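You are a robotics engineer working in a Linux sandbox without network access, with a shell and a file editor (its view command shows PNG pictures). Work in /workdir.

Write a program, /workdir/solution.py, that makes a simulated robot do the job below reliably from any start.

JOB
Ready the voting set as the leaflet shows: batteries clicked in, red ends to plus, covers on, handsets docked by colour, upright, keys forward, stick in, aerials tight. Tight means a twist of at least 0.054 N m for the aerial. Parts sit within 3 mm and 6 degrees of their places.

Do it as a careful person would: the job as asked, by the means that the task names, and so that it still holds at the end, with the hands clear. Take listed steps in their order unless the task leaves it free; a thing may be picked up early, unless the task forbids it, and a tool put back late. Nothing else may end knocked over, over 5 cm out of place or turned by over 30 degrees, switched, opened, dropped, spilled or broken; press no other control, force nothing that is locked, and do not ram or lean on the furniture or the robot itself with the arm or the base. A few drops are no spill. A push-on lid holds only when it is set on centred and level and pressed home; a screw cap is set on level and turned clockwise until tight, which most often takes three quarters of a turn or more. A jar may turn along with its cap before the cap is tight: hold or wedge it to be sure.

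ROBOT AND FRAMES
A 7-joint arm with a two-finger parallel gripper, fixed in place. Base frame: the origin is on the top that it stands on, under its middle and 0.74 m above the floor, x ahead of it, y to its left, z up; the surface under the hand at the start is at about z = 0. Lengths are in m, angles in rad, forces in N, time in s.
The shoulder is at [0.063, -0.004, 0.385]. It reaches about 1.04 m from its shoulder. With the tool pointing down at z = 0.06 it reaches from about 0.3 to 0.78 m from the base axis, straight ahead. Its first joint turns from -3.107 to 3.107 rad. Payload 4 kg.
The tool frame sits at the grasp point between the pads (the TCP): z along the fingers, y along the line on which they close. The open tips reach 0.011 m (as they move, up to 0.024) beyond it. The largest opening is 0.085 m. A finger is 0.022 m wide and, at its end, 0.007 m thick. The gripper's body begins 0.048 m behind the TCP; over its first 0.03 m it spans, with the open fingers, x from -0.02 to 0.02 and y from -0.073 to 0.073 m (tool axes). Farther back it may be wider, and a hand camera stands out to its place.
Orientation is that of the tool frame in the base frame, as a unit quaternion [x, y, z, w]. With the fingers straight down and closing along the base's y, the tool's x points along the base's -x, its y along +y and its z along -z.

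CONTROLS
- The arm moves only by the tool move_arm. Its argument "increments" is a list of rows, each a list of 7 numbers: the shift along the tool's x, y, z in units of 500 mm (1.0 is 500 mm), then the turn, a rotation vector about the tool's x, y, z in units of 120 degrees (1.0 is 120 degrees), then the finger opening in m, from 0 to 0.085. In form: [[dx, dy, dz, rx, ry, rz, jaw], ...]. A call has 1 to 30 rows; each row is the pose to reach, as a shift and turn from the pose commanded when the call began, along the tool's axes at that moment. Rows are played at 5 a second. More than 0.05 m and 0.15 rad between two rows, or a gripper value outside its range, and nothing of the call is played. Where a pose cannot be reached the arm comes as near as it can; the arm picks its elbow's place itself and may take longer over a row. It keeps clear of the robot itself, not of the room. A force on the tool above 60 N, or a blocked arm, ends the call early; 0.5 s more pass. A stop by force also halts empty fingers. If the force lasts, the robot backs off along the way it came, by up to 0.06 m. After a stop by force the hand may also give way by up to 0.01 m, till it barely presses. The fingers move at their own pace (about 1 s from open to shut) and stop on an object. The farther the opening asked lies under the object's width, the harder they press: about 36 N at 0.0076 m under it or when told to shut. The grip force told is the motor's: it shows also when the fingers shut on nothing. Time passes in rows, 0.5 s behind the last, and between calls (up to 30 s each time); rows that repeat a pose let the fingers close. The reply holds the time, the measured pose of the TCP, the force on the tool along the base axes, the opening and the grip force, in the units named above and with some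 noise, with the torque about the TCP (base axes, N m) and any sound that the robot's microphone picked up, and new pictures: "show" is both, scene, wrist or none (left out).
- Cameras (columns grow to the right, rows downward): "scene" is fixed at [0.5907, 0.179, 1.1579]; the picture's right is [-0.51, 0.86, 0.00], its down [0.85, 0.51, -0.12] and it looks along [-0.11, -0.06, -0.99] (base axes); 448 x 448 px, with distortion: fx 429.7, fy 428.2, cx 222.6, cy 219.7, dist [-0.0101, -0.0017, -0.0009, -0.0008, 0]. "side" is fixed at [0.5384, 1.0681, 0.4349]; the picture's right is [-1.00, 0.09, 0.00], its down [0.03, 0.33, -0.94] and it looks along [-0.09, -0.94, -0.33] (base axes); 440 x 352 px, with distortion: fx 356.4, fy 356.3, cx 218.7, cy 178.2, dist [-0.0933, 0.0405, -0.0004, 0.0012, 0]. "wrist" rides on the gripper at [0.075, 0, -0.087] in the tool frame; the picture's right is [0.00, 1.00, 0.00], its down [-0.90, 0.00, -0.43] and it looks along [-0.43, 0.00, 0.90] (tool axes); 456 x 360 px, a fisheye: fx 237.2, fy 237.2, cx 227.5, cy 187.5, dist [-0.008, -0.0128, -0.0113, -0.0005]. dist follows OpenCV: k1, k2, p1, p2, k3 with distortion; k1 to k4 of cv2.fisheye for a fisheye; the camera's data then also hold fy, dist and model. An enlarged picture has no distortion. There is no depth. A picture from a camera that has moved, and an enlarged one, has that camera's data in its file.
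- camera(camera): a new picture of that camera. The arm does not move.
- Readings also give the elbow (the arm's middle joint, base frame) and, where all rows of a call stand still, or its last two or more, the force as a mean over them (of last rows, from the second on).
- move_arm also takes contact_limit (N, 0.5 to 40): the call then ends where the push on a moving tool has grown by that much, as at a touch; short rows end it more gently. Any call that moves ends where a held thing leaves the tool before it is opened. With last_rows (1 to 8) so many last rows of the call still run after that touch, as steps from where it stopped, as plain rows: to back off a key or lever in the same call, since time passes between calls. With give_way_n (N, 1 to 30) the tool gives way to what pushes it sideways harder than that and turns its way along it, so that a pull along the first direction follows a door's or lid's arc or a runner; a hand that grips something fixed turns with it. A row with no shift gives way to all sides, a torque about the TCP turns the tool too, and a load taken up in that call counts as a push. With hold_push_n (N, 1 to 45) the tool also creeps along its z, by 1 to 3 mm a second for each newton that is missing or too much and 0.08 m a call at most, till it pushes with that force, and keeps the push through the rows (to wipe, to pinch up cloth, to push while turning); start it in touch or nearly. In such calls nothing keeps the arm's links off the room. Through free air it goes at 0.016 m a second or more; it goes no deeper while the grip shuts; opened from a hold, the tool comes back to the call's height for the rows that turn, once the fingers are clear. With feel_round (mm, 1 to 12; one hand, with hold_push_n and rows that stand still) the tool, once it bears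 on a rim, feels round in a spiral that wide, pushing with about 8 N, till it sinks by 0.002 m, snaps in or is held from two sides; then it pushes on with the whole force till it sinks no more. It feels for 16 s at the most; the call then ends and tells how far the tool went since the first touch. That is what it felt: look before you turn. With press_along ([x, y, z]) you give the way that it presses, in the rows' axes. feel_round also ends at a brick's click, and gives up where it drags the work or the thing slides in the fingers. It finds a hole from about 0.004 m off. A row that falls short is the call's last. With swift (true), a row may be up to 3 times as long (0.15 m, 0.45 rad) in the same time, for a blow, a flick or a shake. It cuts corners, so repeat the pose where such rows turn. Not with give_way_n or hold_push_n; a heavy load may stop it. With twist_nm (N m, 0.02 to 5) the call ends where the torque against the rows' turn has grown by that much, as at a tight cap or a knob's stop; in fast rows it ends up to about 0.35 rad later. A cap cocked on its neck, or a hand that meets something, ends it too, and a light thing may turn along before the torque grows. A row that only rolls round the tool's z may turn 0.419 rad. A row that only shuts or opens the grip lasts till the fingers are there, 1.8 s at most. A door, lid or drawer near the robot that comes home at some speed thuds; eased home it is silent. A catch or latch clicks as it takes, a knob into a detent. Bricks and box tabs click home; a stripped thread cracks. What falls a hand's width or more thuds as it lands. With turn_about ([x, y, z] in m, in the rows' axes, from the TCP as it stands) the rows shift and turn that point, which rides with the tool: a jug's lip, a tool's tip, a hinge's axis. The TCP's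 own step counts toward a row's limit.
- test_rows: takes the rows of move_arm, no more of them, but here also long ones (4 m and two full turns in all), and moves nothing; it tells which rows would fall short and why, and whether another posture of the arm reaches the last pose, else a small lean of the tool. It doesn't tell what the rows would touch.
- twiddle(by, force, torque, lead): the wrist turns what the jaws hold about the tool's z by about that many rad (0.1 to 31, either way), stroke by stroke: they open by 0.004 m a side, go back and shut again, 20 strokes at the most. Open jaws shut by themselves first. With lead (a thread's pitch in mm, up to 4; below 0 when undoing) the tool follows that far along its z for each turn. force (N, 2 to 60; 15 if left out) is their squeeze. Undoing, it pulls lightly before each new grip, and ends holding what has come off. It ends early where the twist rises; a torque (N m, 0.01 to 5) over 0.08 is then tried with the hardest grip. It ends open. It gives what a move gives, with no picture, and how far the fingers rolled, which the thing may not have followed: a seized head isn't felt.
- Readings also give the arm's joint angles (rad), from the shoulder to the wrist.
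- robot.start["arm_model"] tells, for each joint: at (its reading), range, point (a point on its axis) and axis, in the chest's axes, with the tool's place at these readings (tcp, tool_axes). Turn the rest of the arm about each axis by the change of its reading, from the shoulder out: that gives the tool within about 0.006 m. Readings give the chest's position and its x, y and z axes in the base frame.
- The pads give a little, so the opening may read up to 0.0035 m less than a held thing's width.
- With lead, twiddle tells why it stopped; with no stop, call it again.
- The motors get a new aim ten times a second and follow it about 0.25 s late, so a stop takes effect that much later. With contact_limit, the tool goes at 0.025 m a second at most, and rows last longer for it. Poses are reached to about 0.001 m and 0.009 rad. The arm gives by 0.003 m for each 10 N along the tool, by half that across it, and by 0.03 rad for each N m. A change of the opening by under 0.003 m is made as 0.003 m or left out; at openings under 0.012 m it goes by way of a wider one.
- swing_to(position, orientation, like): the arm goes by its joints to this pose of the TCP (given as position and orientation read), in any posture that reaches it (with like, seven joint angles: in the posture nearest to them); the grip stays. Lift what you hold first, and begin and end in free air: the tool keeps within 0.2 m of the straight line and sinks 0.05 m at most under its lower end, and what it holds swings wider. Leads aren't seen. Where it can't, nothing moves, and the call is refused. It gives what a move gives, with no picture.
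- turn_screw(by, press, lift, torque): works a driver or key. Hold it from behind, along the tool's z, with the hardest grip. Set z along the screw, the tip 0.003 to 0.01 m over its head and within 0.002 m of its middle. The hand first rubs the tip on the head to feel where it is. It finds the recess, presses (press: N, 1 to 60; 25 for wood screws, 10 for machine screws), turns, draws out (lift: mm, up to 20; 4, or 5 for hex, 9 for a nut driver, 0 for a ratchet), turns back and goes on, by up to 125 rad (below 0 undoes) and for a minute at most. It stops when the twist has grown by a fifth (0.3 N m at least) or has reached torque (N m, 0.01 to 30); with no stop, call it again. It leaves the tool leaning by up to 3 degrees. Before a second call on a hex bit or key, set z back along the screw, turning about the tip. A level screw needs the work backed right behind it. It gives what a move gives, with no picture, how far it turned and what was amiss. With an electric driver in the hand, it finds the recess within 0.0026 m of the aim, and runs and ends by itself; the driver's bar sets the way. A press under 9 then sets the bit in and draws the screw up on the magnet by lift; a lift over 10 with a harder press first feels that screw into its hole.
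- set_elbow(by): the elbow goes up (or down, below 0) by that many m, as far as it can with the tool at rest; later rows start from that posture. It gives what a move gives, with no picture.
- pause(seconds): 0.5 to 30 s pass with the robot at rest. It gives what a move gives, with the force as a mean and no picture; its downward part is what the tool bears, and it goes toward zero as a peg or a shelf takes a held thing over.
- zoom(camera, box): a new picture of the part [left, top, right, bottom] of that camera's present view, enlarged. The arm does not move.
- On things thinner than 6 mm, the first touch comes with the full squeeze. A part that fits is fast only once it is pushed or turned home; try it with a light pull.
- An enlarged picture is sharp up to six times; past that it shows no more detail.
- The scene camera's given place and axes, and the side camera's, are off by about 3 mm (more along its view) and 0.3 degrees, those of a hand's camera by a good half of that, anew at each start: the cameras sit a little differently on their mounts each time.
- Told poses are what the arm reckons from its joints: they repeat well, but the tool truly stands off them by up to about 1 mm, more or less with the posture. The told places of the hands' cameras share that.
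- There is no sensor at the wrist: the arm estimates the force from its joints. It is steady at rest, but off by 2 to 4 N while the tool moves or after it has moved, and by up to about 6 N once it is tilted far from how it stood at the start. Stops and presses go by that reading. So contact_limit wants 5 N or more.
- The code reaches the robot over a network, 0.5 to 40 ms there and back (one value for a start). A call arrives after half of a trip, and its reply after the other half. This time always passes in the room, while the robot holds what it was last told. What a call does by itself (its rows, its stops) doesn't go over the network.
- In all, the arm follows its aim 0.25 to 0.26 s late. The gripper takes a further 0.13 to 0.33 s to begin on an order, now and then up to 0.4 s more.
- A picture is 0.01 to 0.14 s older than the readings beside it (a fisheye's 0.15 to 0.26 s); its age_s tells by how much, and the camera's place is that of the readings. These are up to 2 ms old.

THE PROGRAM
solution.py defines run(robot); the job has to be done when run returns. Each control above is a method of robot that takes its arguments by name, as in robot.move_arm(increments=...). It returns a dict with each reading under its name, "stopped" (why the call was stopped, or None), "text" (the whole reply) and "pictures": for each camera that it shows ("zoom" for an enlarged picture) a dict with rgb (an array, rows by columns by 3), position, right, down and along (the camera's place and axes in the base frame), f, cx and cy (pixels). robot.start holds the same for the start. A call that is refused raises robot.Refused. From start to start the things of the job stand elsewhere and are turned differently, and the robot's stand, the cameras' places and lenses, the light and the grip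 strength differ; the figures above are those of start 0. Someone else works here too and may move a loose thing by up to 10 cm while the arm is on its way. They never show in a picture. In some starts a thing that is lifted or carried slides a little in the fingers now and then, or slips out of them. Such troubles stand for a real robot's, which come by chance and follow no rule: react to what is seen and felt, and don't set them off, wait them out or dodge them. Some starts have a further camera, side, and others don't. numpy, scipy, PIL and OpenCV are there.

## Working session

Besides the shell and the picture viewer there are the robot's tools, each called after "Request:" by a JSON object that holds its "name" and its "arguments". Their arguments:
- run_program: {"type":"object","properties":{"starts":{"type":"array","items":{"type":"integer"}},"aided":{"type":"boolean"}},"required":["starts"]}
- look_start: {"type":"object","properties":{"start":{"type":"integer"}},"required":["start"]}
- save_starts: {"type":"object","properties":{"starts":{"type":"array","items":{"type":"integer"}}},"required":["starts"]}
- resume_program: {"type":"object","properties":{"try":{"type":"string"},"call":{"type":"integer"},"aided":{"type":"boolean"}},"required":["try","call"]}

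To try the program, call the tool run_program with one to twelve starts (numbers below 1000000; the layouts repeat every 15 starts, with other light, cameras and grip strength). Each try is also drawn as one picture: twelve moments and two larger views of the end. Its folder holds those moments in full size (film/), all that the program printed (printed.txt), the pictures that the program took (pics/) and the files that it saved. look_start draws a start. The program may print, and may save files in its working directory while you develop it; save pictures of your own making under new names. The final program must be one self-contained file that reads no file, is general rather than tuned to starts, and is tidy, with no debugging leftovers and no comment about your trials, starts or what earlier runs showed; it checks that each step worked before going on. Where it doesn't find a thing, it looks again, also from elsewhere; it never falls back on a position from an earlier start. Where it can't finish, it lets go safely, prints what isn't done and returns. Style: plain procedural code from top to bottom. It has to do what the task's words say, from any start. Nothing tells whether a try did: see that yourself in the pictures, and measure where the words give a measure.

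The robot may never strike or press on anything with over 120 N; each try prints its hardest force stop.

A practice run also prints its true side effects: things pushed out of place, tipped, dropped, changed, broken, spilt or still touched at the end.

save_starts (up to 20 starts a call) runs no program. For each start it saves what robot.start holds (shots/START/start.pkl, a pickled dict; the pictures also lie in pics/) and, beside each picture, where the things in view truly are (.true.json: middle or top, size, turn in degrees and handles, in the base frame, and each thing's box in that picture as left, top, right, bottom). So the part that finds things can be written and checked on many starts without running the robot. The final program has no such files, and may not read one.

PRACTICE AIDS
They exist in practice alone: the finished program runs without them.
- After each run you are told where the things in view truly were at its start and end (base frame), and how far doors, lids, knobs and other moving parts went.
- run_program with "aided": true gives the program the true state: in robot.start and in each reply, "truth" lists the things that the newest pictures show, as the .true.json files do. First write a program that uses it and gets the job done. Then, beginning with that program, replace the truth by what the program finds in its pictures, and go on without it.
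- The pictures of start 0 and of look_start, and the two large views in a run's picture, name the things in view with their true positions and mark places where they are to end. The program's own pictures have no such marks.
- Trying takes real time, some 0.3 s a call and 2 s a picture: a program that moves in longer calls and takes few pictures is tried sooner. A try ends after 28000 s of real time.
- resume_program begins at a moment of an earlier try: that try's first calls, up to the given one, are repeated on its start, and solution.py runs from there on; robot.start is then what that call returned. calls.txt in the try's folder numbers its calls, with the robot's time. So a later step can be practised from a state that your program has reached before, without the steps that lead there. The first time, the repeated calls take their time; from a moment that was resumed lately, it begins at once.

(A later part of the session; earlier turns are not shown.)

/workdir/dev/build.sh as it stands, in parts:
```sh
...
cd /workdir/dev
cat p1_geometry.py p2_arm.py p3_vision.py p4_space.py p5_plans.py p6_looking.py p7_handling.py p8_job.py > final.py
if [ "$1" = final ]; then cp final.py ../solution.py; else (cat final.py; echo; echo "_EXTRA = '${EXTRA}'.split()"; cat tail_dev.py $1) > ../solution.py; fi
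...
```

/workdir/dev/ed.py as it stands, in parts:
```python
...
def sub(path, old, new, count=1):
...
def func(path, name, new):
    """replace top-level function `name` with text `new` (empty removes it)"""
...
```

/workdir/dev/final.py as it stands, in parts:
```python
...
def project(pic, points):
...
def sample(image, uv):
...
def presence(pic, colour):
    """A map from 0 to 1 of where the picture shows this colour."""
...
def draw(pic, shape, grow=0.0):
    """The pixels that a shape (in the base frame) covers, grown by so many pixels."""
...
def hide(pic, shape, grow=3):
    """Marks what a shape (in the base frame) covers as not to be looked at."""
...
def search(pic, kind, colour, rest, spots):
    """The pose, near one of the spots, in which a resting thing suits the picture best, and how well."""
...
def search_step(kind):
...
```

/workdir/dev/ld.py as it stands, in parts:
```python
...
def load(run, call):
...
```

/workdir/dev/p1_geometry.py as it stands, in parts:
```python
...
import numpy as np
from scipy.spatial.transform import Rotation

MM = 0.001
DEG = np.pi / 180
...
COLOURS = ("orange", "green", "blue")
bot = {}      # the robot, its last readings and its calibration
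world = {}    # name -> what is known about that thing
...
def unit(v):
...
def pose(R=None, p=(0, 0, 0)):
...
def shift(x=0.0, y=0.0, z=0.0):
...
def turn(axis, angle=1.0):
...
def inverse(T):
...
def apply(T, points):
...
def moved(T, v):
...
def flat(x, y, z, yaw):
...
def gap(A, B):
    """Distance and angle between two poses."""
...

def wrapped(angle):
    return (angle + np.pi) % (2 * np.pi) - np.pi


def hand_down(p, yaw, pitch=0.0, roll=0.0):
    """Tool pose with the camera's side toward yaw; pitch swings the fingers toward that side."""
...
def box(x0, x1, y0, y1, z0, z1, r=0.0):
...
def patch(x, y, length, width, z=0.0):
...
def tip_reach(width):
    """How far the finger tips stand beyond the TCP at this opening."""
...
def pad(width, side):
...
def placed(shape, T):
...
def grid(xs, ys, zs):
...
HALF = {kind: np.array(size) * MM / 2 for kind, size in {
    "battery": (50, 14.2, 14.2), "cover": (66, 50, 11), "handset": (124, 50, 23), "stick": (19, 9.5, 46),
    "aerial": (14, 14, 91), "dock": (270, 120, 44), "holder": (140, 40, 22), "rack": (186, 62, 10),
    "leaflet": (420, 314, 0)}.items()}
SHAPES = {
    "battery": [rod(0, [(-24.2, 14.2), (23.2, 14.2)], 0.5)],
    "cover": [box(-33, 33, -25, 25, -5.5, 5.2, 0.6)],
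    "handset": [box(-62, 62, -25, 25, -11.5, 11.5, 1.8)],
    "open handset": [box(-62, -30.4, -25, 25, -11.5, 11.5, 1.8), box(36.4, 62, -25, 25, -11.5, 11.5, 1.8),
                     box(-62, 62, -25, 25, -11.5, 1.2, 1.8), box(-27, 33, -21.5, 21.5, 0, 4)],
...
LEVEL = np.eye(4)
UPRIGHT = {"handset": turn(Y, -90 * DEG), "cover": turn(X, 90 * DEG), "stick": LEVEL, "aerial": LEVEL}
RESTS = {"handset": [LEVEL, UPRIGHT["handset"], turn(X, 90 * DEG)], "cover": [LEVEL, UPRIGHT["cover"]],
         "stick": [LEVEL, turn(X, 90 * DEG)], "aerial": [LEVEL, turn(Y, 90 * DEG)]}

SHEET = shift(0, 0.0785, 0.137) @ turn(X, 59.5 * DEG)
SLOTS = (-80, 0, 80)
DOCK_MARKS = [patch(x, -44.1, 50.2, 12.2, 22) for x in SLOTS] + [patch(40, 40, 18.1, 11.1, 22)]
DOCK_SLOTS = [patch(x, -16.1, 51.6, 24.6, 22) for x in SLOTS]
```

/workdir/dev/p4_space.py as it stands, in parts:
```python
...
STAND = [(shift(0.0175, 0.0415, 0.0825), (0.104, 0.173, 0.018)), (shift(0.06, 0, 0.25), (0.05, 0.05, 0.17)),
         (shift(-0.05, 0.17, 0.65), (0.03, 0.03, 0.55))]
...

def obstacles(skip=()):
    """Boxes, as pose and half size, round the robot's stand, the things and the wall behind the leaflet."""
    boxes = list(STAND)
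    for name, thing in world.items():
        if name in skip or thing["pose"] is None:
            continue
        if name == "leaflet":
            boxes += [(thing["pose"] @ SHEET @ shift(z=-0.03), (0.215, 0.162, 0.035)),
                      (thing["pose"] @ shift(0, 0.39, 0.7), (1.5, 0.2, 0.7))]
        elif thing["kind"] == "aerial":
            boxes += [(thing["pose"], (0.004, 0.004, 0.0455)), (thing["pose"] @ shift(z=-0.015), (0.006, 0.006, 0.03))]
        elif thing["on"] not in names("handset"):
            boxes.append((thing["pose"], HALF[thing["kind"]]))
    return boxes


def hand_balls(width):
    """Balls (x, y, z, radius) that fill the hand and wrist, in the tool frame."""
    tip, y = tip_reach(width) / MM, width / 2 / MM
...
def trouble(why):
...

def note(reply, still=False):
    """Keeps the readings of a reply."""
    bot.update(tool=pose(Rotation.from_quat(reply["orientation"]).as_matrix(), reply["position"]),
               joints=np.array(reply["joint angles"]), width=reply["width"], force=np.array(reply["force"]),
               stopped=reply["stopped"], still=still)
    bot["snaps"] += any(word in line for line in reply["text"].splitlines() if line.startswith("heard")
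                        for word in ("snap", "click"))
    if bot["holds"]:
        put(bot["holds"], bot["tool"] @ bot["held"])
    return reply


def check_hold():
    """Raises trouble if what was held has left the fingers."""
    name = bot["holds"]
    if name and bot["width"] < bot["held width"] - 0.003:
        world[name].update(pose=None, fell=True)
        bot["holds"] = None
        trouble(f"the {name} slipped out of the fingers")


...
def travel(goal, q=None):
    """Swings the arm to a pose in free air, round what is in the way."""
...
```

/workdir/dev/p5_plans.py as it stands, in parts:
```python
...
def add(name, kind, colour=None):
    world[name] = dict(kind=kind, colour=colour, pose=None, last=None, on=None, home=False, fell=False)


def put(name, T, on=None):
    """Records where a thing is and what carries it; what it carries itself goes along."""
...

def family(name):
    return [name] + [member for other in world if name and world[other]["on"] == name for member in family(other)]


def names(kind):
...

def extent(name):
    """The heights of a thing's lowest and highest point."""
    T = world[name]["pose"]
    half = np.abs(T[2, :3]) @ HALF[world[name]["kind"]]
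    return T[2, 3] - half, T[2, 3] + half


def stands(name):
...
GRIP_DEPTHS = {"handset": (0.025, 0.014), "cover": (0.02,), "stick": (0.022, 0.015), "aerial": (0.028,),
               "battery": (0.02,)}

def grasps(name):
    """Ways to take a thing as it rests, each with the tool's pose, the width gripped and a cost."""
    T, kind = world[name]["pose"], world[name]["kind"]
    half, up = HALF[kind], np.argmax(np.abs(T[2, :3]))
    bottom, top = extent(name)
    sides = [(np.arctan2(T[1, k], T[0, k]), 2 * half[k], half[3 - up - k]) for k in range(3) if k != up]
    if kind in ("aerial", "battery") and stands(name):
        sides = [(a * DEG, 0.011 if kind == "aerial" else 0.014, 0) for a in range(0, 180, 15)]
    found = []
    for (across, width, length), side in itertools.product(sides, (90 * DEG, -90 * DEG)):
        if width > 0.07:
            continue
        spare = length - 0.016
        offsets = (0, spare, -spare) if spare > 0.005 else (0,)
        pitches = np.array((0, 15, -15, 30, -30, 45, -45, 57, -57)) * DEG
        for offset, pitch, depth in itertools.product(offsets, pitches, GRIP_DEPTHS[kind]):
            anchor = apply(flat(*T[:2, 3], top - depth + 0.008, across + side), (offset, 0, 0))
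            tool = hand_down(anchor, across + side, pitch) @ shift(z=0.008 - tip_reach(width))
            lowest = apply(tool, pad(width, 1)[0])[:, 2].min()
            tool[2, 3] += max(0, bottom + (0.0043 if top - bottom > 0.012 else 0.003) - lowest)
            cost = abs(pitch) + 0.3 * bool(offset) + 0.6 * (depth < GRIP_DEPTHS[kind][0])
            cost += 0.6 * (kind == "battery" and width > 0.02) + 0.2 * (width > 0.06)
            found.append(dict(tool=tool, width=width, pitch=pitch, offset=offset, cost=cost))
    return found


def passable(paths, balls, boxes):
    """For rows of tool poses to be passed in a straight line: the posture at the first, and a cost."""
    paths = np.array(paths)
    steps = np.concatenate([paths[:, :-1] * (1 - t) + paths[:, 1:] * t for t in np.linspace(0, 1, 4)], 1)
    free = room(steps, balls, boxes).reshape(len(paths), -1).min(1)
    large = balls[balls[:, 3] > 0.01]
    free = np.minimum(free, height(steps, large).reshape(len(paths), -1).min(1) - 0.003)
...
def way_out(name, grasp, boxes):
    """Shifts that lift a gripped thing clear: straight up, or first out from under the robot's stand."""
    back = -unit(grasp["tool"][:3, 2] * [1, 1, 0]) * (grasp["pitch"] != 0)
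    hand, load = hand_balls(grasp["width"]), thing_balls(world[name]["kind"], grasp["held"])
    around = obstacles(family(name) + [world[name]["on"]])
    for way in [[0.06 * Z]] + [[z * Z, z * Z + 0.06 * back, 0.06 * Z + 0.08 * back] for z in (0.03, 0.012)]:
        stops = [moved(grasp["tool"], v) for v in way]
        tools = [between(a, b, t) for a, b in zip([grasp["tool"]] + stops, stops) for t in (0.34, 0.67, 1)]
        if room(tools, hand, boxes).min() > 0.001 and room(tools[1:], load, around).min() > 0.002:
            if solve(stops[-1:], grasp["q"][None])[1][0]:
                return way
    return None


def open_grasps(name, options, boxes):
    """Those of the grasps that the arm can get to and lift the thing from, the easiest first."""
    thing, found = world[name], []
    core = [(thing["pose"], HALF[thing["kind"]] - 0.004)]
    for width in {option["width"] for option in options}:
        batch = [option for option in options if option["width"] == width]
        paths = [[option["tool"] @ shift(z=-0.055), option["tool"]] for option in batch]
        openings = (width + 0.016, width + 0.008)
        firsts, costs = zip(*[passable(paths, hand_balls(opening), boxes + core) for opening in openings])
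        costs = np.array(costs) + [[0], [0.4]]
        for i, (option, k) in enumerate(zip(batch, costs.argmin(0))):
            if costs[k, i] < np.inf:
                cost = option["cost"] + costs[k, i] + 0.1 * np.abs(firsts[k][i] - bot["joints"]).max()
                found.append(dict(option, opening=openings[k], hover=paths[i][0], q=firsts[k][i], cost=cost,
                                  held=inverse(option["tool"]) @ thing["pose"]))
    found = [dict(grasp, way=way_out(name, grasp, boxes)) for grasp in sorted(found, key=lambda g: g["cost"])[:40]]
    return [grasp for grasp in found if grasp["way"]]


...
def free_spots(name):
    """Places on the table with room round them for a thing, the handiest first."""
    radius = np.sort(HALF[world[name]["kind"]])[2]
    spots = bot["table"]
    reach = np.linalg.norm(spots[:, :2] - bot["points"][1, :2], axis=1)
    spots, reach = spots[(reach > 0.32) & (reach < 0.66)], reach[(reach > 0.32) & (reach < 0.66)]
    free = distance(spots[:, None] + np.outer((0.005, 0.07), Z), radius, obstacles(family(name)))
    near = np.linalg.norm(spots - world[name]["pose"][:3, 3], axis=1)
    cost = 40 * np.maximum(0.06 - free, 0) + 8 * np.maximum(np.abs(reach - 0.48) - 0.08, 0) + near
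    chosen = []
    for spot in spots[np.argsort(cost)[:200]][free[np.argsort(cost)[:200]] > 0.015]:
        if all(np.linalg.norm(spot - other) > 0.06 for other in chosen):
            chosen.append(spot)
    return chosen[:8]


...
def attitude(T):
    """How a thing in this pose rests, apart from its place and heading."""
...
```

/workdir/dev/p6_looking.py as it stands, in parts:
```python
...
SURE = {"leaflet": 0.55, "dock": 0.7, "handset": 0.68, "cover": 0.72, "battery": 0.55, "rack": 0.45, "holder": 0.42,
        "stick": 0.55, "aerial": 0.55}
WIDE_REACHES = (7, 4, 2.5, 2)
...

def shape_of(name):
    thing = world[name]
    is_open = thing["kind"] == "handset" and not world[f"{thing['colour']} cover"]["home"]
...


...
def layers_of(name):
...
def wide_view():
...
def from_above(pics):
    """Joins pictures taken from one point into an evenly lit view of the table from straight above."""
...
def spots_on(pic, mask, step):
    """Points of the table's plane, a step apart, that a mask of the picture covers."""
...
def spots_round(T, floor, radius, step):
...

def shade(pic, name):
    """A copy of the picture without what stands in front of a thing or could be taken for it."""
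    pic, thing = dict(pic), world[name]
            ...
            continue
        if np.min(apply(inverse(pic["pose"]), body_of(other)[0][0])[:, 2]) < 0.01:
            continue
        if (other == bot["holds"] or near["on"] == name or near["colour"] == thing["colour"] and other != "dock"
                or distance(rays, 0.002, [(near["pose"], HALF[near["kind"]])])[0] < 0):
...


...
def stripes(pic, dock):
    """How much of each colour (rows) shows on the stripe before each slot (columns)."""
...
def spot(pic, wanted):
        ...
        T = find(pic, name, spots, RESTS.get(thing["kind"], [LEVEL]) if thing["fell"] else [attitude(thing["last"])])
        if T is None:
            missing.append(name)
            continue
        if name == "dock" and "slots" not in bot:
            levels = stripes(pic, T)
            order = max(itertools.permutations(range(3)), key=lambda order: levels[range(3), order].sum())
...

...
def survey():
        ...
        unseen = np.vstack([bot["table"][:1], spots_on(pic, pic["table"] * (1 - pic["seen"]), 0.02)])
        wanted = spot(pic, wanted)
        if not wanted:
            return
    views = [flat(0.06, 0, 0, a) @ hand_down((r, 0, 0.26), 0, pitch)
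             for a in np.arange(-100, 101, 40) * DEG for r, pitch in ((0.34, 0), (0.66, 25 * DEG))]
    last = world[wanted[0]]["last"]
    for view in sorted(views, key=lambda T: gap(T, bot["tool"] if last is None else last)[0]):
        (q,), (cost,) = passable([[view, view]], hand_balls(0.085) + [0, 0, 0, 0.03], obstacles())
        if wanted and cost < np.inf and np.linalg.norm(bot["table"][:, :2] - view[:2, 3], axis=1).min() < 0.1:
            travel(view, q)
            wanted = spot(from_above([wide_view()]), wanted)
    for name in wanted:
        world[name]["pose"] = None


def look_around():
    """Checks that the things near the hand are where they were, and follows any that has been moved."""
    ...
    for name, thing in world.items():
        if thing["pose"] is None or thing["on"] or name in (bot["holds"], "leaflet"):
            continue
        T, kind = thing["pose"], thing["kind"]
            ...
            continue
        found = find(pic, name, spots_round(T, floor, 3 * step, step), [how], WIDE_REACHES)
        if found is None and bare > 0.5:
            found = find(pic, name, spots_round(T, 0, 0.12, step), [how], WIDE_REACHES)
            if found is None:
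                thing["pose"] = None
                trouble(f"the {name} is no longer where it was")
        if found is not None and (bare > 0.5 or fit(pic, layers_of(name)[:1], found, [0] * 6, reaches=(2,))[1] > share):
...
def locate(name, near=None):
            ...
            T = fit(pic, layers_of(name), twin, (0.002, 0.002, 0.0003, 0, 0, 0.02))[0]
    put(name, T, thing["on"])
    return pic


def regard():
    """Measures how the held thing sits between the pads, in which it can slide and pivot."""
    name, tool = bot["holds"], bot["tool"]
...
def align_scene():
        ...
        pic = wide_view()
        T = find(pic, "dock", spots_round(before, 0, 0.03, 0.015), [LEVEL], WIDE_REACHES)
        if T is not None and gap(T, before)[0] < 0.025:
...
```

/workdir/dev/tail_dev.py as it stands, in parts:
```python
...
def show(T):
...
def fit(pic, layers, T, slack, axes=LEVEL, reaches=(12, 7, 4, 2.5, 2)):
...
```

View /workdir/dev/a.png

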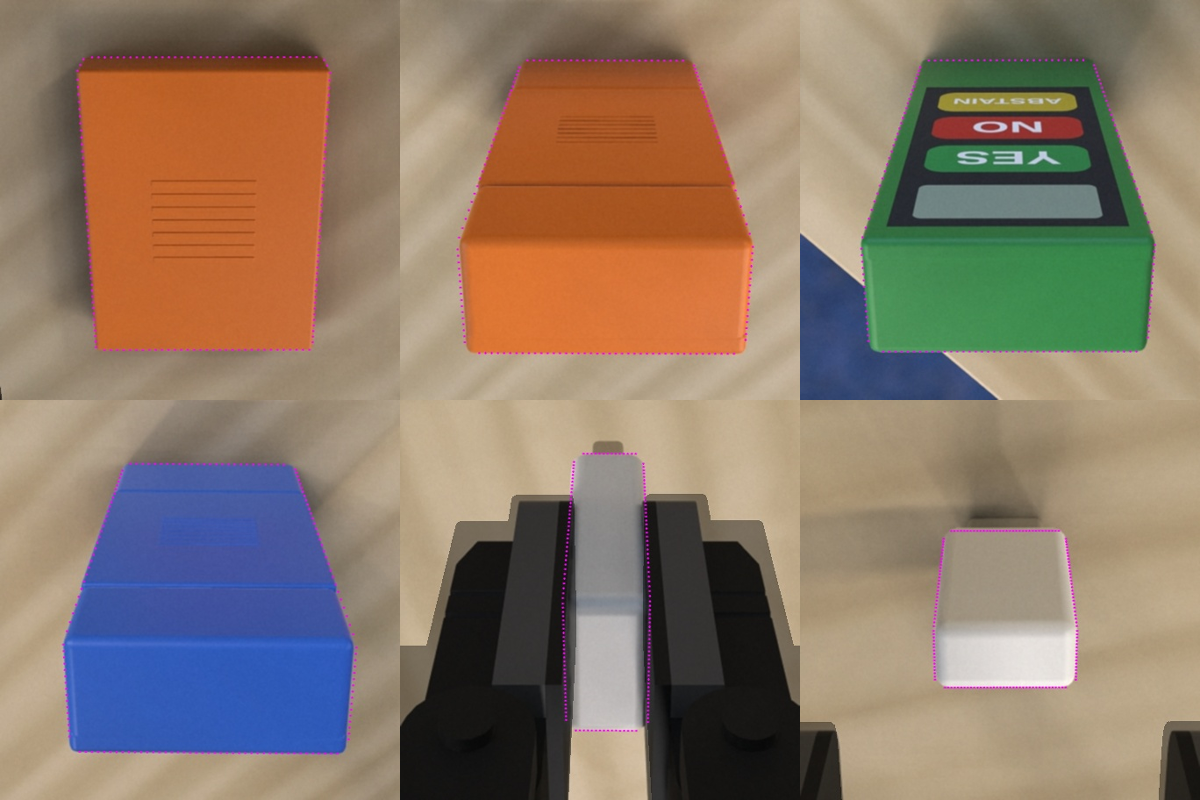

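```bash
cd /workdir/dev; mkdir -p old1; cp p*.py tail_dev.py old1/; cat > e1.py <<'EOF'
from ed import *
# ---------------- geometry
sub('p1_geometry.py', "from scipy.spatial.transform import Rotation", "from scipy.spatial import ConvexHull\nfrom scipy.spatial.transform import Rotation")
sub('p1_geometry.py', '''def wrapped(angle):
    return (angle + np.pi) % (2 * np.pi) - np.pi
''', '''def levelled(T):
    """The nearest pose in which a thing rests on one of its faces."""
    k = np.argmax(np.abs(T[2, :3]))
    axis = np.cross(T[:3, k] * np.sign(T[2, k]), Z)
    return pose(turn(unit(axis), np.arcsin(np.linalg.norm(axis)))[:3, :3] @ T[:3, :3], T[:3, 3])
''')
sub('p1_geometry.py', '''RESTS = {"handset": [LEVEL, UPRIGHT["handset"], turn(X, 90 * DEG)], "cover": [LEVEL, UPRIGHT["cover"]],
         "stick": [LEVEL, turn(X, 90 * DEG)], "aerial": [LEVEL, turn(Y, 90 * DEG)]}
''', '''FACES = [LEVEL, turn(X, np.pi)] + [turn(axis, a * DEG) for axis in (X, Y) for a in (90, -90)]
RESTS = {"handset": [LEVEL, UPRIGHT] + FACES[1:4], "cover": [LEVEL] + FACES[2:4], "battery": [LEVEL],
         "stick": [LEVEL] + FACES[2:4], "aerial": [LEVEL] + FACES[4:]}
''')
sub('p1_geometry.py', '''UPRIGHT = {"handset": turn(Y, -90 * DEG), "cover": turn(X, 90 * DEG), "stick": LEVEL, "aerial": LEVEL}
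''', '''UPRIGHT = turn(Y, -90 * DEG)
''')
sub('p1_geometry.py', '''DOCK_SLOTS = [patch(x, -16.1, 51.6, 24.6, 22) for x in SLOTS]
''', '''DOCK_SLOTS = [patch(x, -16.1, 51.6, 24.6, 22) for x in SLOTS]
STUDS = np.array([(-117, 42, 22), (117, 42, 22)]) * MM
PLUG = box(-6, 6, -2.3, 2.3, -23, -11.7)
KEYS = patch(12.5, 0, 85, 40, -11.5)
BAY = patch(3, 0, 54, 34, 4)
HOLLOWS = {"dock": [patch(x, -16.1, 54, 27, -1.5) for x in SLOTS] + [patch(40, 40, 15, 8, 18.5)],
           "rack": [patch(x, 0, 17, 54, 0) for x in range(-75, 76, 30)],
           "holder": [patch(x, 0, 17, 17, -7) for x in (-50, 50)] + [patch(0, 0, 22, 12, 1)],
           "open handset": [patch(3, 0, 56, 35, -3.4)]}
''')

# ---------------- space
func('p4_space.py', 'obstacles', '''
def obstacles(skip=()):
    """Boxes, as pose and half size, round the robot's stand, the things and the wall behind the leaflet."""
    boxes = list(STAND)
    for name, thing in world.items():
        T = thing["pose"]
        if name in skip or T is None:
            continue
        if name == "leaflet":
            boxes += [(T @ SHEET @ shift(z=-0.03), (0.215, 0.162, 0.035)), (T @ shift(0, 0.39, 0.7), (1.5, 0.2, 0.7))]
        elif thing["kind"] == "aerial":
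            boxes += [(T, (0.004, 0.004, 0.0455)), (T @ shift(z=-0.015), (0.006, 0.006, 0.03))]
        elif model_of(name) == "open handset":
            boxes += [(T @ shift(*points.mean(0)), np.ptp(points, axis=0) / 2 + r) for points, r in shape_of(name)]
        elif thing["on"] not in names("handset") or model_of(thing["on"]) == "open handset":
            boxes.append((T, HALF[thing["kind"]]))
    return boxes
''')
sub('p4_space.py', '''        world[name].update(pose=None, fell=True)
        bot["holds"] = None
        trouble(f"the {name} slipped out of the fingers")''', '''        bot["holds"] = None
        lost(name, "slipped out of the fingers")''')
sub('p4_space.py', '''def note(reply, still=False):''', '''def lost(name, what_happened):
    """Raises trouble with a thing that has to be looked for afresh."""
    world[name].update(on=None, home=False, unsure=True)
    trouble(f"the {name} {what_happened}")


def note(reply, still=False):''')

# ---------------- plans
sub('p5_plans.py', '''    world[name] = dict(kind=kind, colour=colour, pose=None, last=None, on=None, home=False, fell=False)
''', '''    """Enters a thing. It is "home" once fitted, "unsure" till it is looked for, "odd" if not flat on the table."""
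    world[name] = dict(kind=kind, colour=colour, pose=None, last=None, on=None, home=False, unsure=False, odd=False)
''')
sub('p5_plans.py', '''def extent(name):
    """The heights of a thing's lowest and highest point."""
    T = world[name]["pose"]
''', '''def model_of(name):
    thing = world[name]
    is_open = thing["kind"] == "handset" and not world[f"{thing['colour']} cover"]["home"]
    return "open handset" if is_open else thing["kind"]


def shape_of(name):
    return SHAPES[model_of(name)]


def body_of(name):
    return placed(shape_of(name), world[name]["pose"])


def extent(name):
    """The heights of a thing's lowest and highest point."""
    T = world[name]["pose"]
''')
func('p5_plans.py', 'grasps', '''
def grasps(name):
    """Ways to take a thing as it rests, each with the tool's pose, the width gripped and a cost."""
    T, kind = levelled(world[name]["pose"]), world[name]["kind"]
    tilt = world[name]["pose"] @ inverse(T)
    half, up = HALF[kind], np.argmax(np.abs(T[2, :3]))
    bottom, top = T[2, 3] - half[up], T[2, 3] + half[up]
    sides = [(np.arctan2(T[1, k], T[0, k]), 2 * half[k], half[3 - up - k]) for k in range(3) if k != up]
    if kind == "aerial" and stands(name):
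        sides = [(sides[0][0] + a * DEG, 0.014, 0) for a in range(0, 180, 15)]
    found = []
    for (across, width, length), side in itertools.product(sides, (90 * DEG, -90 * DEG)):
        if width > 0.07:
            continue
        spare = length - 0.016
        offsets = (0, spare, -spare) if spare > 0.005 else (0,)
        pitches = np.array((0, 15, -15, 30, -30, 45, -45, 57, -57)) * DEG
        for offset, pitch, depth in itertools.product(offsets, pitches, GRIP_DEPTHS[kind]):
            anchor = apply(flat(*T[:2, 3], top - depth + 0.008, across + side), (offset, 0, 0))
            gripped = 0.011 if kind == "aerial" and apply(inverse(T), anchor)[2] > 0.015 else width
            tool = hand_down(anchor, across + side, pitch) @ shift(z=0.008 - tip_reach(gripped))
            pads = np.vstack([pad(gripped + 0.016, k)[0] for k in (1, -1)]) + (0, 0, 0.0015)
            tool[2, 3] += max(0, bottom + (0.0043 if top - bottom > 0.012 else 0.003)
                              - apply(tool, pad(gripped, 1)[0])[:, 2].min())
            tool = tilt @ tool
            tool[2, 3] += max(0, 0.001 - apply(tool, pads)[:, 2].min())
            cost = np.arccos(min(1, -tool[2, 2])) + 0.3 * bool(offset) + 0.6 * (depth < GRIP_DEPTHS[kind][0])
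            cost += 0.6 * (kind == "battery" and width > 0.02) + 0.2 * (width > 0.06)
            if tool[2, 2] < -0.45:
                found.append(dict(tool=tool, width=gripped, pitch=pitch, offset=offset, cost=cost))
    return found
''')
sub('p5_plans.py', '''    around = obstacles(family(name) + [world[name]["on"]])''', '''    around = STAND if world[name]["odd"] else obstacles(family(name) + [world[name]["on"]])''')
sub('p5_plans.py', '''    core = [(thing["pose"], HALF[thing["kind"]] - 0.004)]
''', '''    core = [(thing["pose"], HALF[thing["kind"]] - 0.004)]
    if thing["odd"]:
        boxes = [(moved(T, -0.003 * Z), half) for T, half in boxes]
''')
sub('p5_plans.py', '''    radius = np.sort(HALF[world[name]["kind"]])[2]''', '''    radius = HALF[world[name]["kind"]].max()''')

# ---------------- looking
func('p6_looking.py', 'shape_of', '')
func('p6_looking.py', 'body_of', '')
func('p6_looking.py', 'find', '''
def find(pic, name, spots, reaches=(4, 2.5, 2), leniency=1.0):
    """Where, among the spots, the picture shows a thing resting as it last did; None if nowhere."""
    thing = world[name]
    kind = thing["kind"]
    T, score = search(pic, kind, thing["colour"], attitude(thing["last"]), spots)
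    if score < SURE[kind] * leniency:
        return None
    if kind == "leaflet":
        return fit(pic, layers_of(name), T, (0.02, 0.02, 0, 0, 0, 0.1), reaches=(16, 10, 6, 3))[0]
    T = fit(pic, layers_of(name)[:1], T, (0.005, 0.005, 0, 0, 0, 0.1), reaches=reaches)[0]
    twin = pose(turn(Z, np.pi)[:3, :3] @ T[:3, :3], T[:3, 3])
    if thing["last"] is None:
        return max(T, twin, key=lambda D: stripes(pic, D).max(1).sum()) if kind == "dock" else T
    return T if kind == "battery" else min(T, twin, key=lambda option: gap(option, thing["last"])[1])
''')
func('p6_looking.py', 'spot', '''
def first_sight(pic, name, T):
    """Notes what a thing that is seen for the first time tells: the colours of the slots, the holder's load."""
    world[name]["pose"] = T
    if name == "dock":
        levels = stripes(pic, T)
        order = max(itertools.permutations(range(3)), key=lambda order: levels[range(3), order].sum())
        bot["slots"] = {colour: SLOTS[k] * MM for colour, k in zip(COLOURS, order)}
    if name == "holder":
        put("stick", T @ shift(0, 0, 0.024), "holder")
        for aerial, x in zip(names("aerial"), (-0.05, 0.05)):
            put(aerial, T @ shift(x, 0, 0.0385), "holder")


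def spot(whole, wanted):
    """Looks for the wanted things in a view from above, first where they were; returns those that it does not show."""
    pic, missing = dict(whole), list(wanted)

    def settle_on(name, T):
        put(name, T)
        missing.remove(name)
        for member in family(name):
            hide(pic, body_of(member))

    for name, thing in world.items():
        if thing["pose"] is not None and not any(name in family(other) for other in wanted):
            hide(pic, body_of(name))
    for name in wanted:
        thing, last, step = world[name], world[name]["last"], search_step(world[name]["kind"])
        if last is not None and not thing["unsure"] and not thing["odd"]:
            T = find(pic, name, spots_round(last, 0, step, step), leniency=0.6)
            if T is not None:
                settle_on(name, last if gap(T, last)[0] < 0.006 and gap(T, last)[1] < 0.15 else T)
    for name in missing:
        forget(name)
    for name in list(missing):
        thing = world[name]
        if thing["last"] is None or thing["kind"] not in RESTS:
            T = find(pic, name, spots_on(pic, pic["table"], search_step(thing["kind"])))
            if T is not None and thing["last"] is None:
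                first_sight(pic, name, T)
        else:
            T = fallen_pose([whole], name, spots_on(whole, whole["table"] * whole["seen"], 0.005))
            thing["unsure"] = True
        if T is not None:
            settle_on(name, T)
    return missing
''')
sub('p6_looking.py', '''        wanted = spot(pic, wanted)
        if not wanted:
            return
    views = [flat(0.06, 0, 0, a) @ hand_down((r, 0, 0.26), 0, pitch)
             for a in np.arange(-100, 101, 40) * DEG for r, pitch in ((0.34, 0), (0.66, 25 * DEG))]
    last = world[wanted[0]]["last"]
    for view in sorted(views, key=lambda T: gap(T, bot["tool"] if last is None else last)[0]):
        (q,), (cost,) = passable([[view, view]], hand_balls(0.085) + [0, 0, 0, 0.03], obstacles())
        if wanted and cost < np.inf and np.linalg.norm(bot["table"][:, :2] - view[:2, 3], axis=1).min() < 0.1:
            travel(view, q)
            wanted = spot(from_above([wide_view()]), wanted)
    for name in wanted:
        world[name]["pose"] = None
''', '''        wanted = spot(pic, wanted)
        if not wanted:
            break
    last = next((world[name]["last"] for name in wanted if world[name]["last"] is not None), bot["tool"])
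    views = [flat(0.06, 0, 0, a) @ hand_down((r, 0, 0.26), 0, pitch)
             for a in np.arange(-100, 101, 40) * DEG for r, pitch in ((0.34, 0), (0.66, 25 * DEG))]
    views = [hand_down((*last[:2, 3], 0.24), a * 120 * DEG) for a in range(3)] + views
    for view in sorted(views, key=lambda T: gap(T, last)[0]) if wanted else ():
        (q,), (cost,) = passable([[view, view]], hand_balls(0.085) + [0, 0, 0, 0.03], obstacles())
        if wanted and cost < np.inf and np.linalg.norm(bot["table"][:, :2] - view[:2, 3], axis=1).min() < 0.1:
            travel(view, q)
            wanted = spot(from_above([wide_view()]), wanted)
    for name, thing in world.items():
        if thing["unsure"] and thing["pose"] is not None and thing["kind"] in RESTS:
            examine(name)
''')
sub('p6_looking.py', '''        if thing["pose"] is None or thing["on"] or name in (bot["holds"], "leaflet"):
            continue''', '''        if thing["pose"] is None or thing["on"] or thing["odd"] or name in (bot["holds"], "leaflet"):
            continue''')
sub('p6_looking.py', '''spots_round(T, floor, 3 * step, step), [how], WIDE_REACHES)''', '''spots_round(T, floor, 3 * step, step), WIDE_REACHES)''')
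sub('p6_looking.py', '''spots_round(T, 0, 0.12, step), [how], WIDE_REACHES)
            if found is None:
                thing["pose"] = None
                trouble(f"the {name} is no longer where it was")''', '''spots_round(T, 0, 0.12, step), WIDE_REACHES)
            if found is None:
                lost(name, "is no longer where it was")''')
sub('p6_looking.py', '''spots_round(before, 0, 0.03, 0.015), [LEVEL], WIDE_REACHES)''', '''spots_round(before, 0, 0.03, 0.015), WIDE_REACHES)''')
sub('p6_looking.py', '''    if T is None:
        trouble(f"the {name} does not show clearly")''', '''    if T is None:
        lost(name, "does not show clearly")''')
sub('p6_looking.py', '''    put(name, T, thing["on"])
    return pic
''', '''    put(name, T, thing["on"])
''')
sub('p6_looking.py', '''    """Measures how the held thing sits between the pads, in which it can slide and pivot."""''',
 '''    """Measures how the held thing sits between the pads, in which it can slide and pivot; tells whether it shows."""''')
sub('p6_looking.py', '''    if T is None:
        trouble(f"the {name} has moved in the fingers")
    bot["held"] = inverse(tool) @ T
    put(name, T)
''', '''    if T is not None:
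        bot["held"] = inverse(tool) @ T
        put(name, T)
    return T is not None
''')
sub('p6_looking.py', '''        if np.min(apply(inverse(pic["pose"]), body_of(other)[0][0])[:, 2]) < 0.01:
            continue
''', '''        if not in_front(pic, other):
            continue
''')
sub('p6_looking.py', '''def shade(pic, name):''', '''def in_front(pic, name):
    return np.min(apply(inverse(pic["pose"]), body_of(name)[0][0])[:, 2]) > 0.01


def shade(pic, name):''')
sub('p5_plans.py', '''def family(name):''', '''def forget(name):
    for member in family(name):
        world[member]["pose"] = None


def family(name):''')
EOF
python3 e1.py
cat > p6b_fallen.py <<'EOF'


# ---------------------------------------------------------------- finding what has fallen

def relief():
    """A map of the heights of all that has been found, a millimetre to the pixel."""
    heights = np.zeros((1600, 1400), np.float32)
    for name, thing in world.items():
        if thing["pose"] is None or name == "leaflet":
            continue
        parts = sorted(body_of(name), key=lambda part: part[0][:, 2].max())
        if thing["pose"][2, 2] > 0.9:
            parts += placed(HOLLOWS.get(model_of(name), []), thing["pose"])
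        layer = np.zeros_like(heights)
        for points, r in parts:
            rim = np.vstack([points[:, :2] + r * d for d in grid((-1, 1), (-1, 1), (0,))[:, :2] * 0.7])
            cv2.fillConvexPoly(layer, cv2.convexHull(np.round(rim / MM + (300, 800)).astype(np.int32)),
                               float(points[:, 2].max() + r))
        heights = np.maximum(heights, layer)
    return heights


def under(heights, points):
    """The heights of a relief under these points."""
    columns = np.clip(points[..., 0] / MM + 300.5, 0, 1399).astype(int)
    return heights[np.clip(points[..., 1] / MM + 800.5, 0, 1599).astype(int), columns]


def skin(name, dice, count=1200):
    """Points strewn over a thing's surface, their normals, and for each colour how much each point should show it."""
    kind, colour = world[name]["kind"], world[name]["colour"]
    triangles, normals = [], []
    for points, r in SHAPES[kind] + [PLUG] * (kind == "stick"):
        hull = ConvexHull(points + r * np.sign(points - points.mean(0)) * 0.7)
        triangles.append(hull.points[hull.simplices])
        normals.append(hull.equations[:, :3])
    triangles, normals = np.vstack(triangles), np.vstack(normals)
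    areas = np.linalg.norm(np.cross(*(triangles[:, 1:] - triangles[:, :1]).transpose(1, 0, 2)), axis=1)
    k = dice.choice(len(areas), count, p=areas / areas.sum())
    points = np.einsum("ni,nij->nj", dice.dirichlet((1, 1, 1), count), triangles[k])
    x, y, z = points.T / MM
    paint = {colour: np.ones(count)}
    if kind == "battery":
        paint = {"yellow": 1.0 * (x < 13), "red": 1.0 * (x >= 13)}
    elif kind == "stick":
        paint[colour][z < -12] = 0
    elif kind == "handset":
        paint[colour][(z < -10.5) & (np.abs(x - 12.5) < 42) & (np.abs(y) < 20)] = -0.7
        if model_of(name) == "open handset":
            paint[colour][(z > 10.5) & (np.abs(x - 3) < 27) & (np.abs(y) < 17)] = -0.7
    return points, normals[k], paint


def evidence(pic, colour):
    """A map: 1 where a picture shows a colour that no known thing accounts for, -1 where it does not show it."""
    known = np.zeros(pic["seen"].shape, np.uint8)
    for name, thing in world.items():
        if thing["pose"] is None or not in_front(pic, name):
            continue
        alike = thing["colour"] in (colour, "print") or (thing["colour"], colour) in (("yellow", "red"), ("tan", "orange"))
        mask = draw(pic, body_of(name) if alike else [], 1.5)
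        if thing["kind"] == "handset" and apply(inverse(thing["pose"]), pic["pose"][:3, 3])[2] < 0:
            mask |= draw(pic, placed([KEYS], thing["pose"]), 1.5)
        elif model_of(name) == "open handset" and colour in COLOURS:
            mask &= 1 - draw(pic, placed([BAY], thing["pose"]))
        elif name == "dock":
            mask |= draw(pic, placed(DOCK_MARKS, thing["pose"]), 1.5)
        known |= mask
    return np.minimum(2 * presence(pic, colour) - 1, 1 - known.astype(np.float32)) * pic["seen"]


def suit(views, heights, model, R, xy):
    """Lets a thing, turned by R, sink onto the relief at xy; returns its height and how well the views agree."""
    points, normals, paint = model
    P = np.einsum("nij,mj->nmi", R, points) + np.pad(xy, ((0, 0), (0, 1)))[:, None]
    z = (under(heights, P) - P[..., 2]).max(1)
    P[..., 2] += z[:, None]
    N = np.einsum("nij,mj->nmi", R, normals)
    total, area = 0, 0
    for pic, maps in views:
        toward = pic["pose"][:3, 3] - P
        depth = np.linalg.norm(toward, axis=2)
        toward /= depth[..., None]
        weight = np.maximum(np.sum(N * toward, 2), 0) * (np.linalg.norm(pic["pose"][:3, 3] - P[0, 0] * (1, 1, 0)) / depth) ** 2
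        for step in (0.005, 0.015, 0.04, 0.08):
            on_ray = P + step * toward
            weight *= under(heights, on_ray) < on_ray[..., 2] + 0.003
        uv = project(pic, P.reshape(-1, 3)).reshape(len(R), -1, 2)
        total += sum(np.mean(sample(maps[colour], uv) * weight * share, 1) for colour, share in paint.items())
        area += np.mean(weight, 1)
    return z, 4 * total / len(views), total / np.maximum(area, 0.05)


def fallen_pose(pics, name, spots):
    """The pose, near one of the spots and resting on whatever is there, that suits the pictures; None if none does."""
    forget(name)
    last, dice, heights = world[name]["last"], np.random.default_rng(0), relief()
    points, normals, paint = skin(name, dice)
    sharp = [{colour: evidence(pic, colour) for colour in paint} for pic in pics]
    spots = spots * (1, 1, 0) + (under(heights, spots)[:, None] + 0.008) * Z
    cloud = grid((-1, 0, 1), (-1, 0, 1), (0,)) * 0.4 * np.sort(HALF[world[name]["kind"]])[1]
    hint = sum(sample(np.maximum(sum(maps.values()) + len(maps) - 1, 0),
                      project(pic, (part[:, None] + cloud).reshape(-1, 3)).reshape(len(part), -1, 2)).mean(1)
               for pic, maps in zip(pics, sharp) for part in [spots]) if len(spots) < 30000 else None
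    return None
EOF
```

```text
(no output)
```

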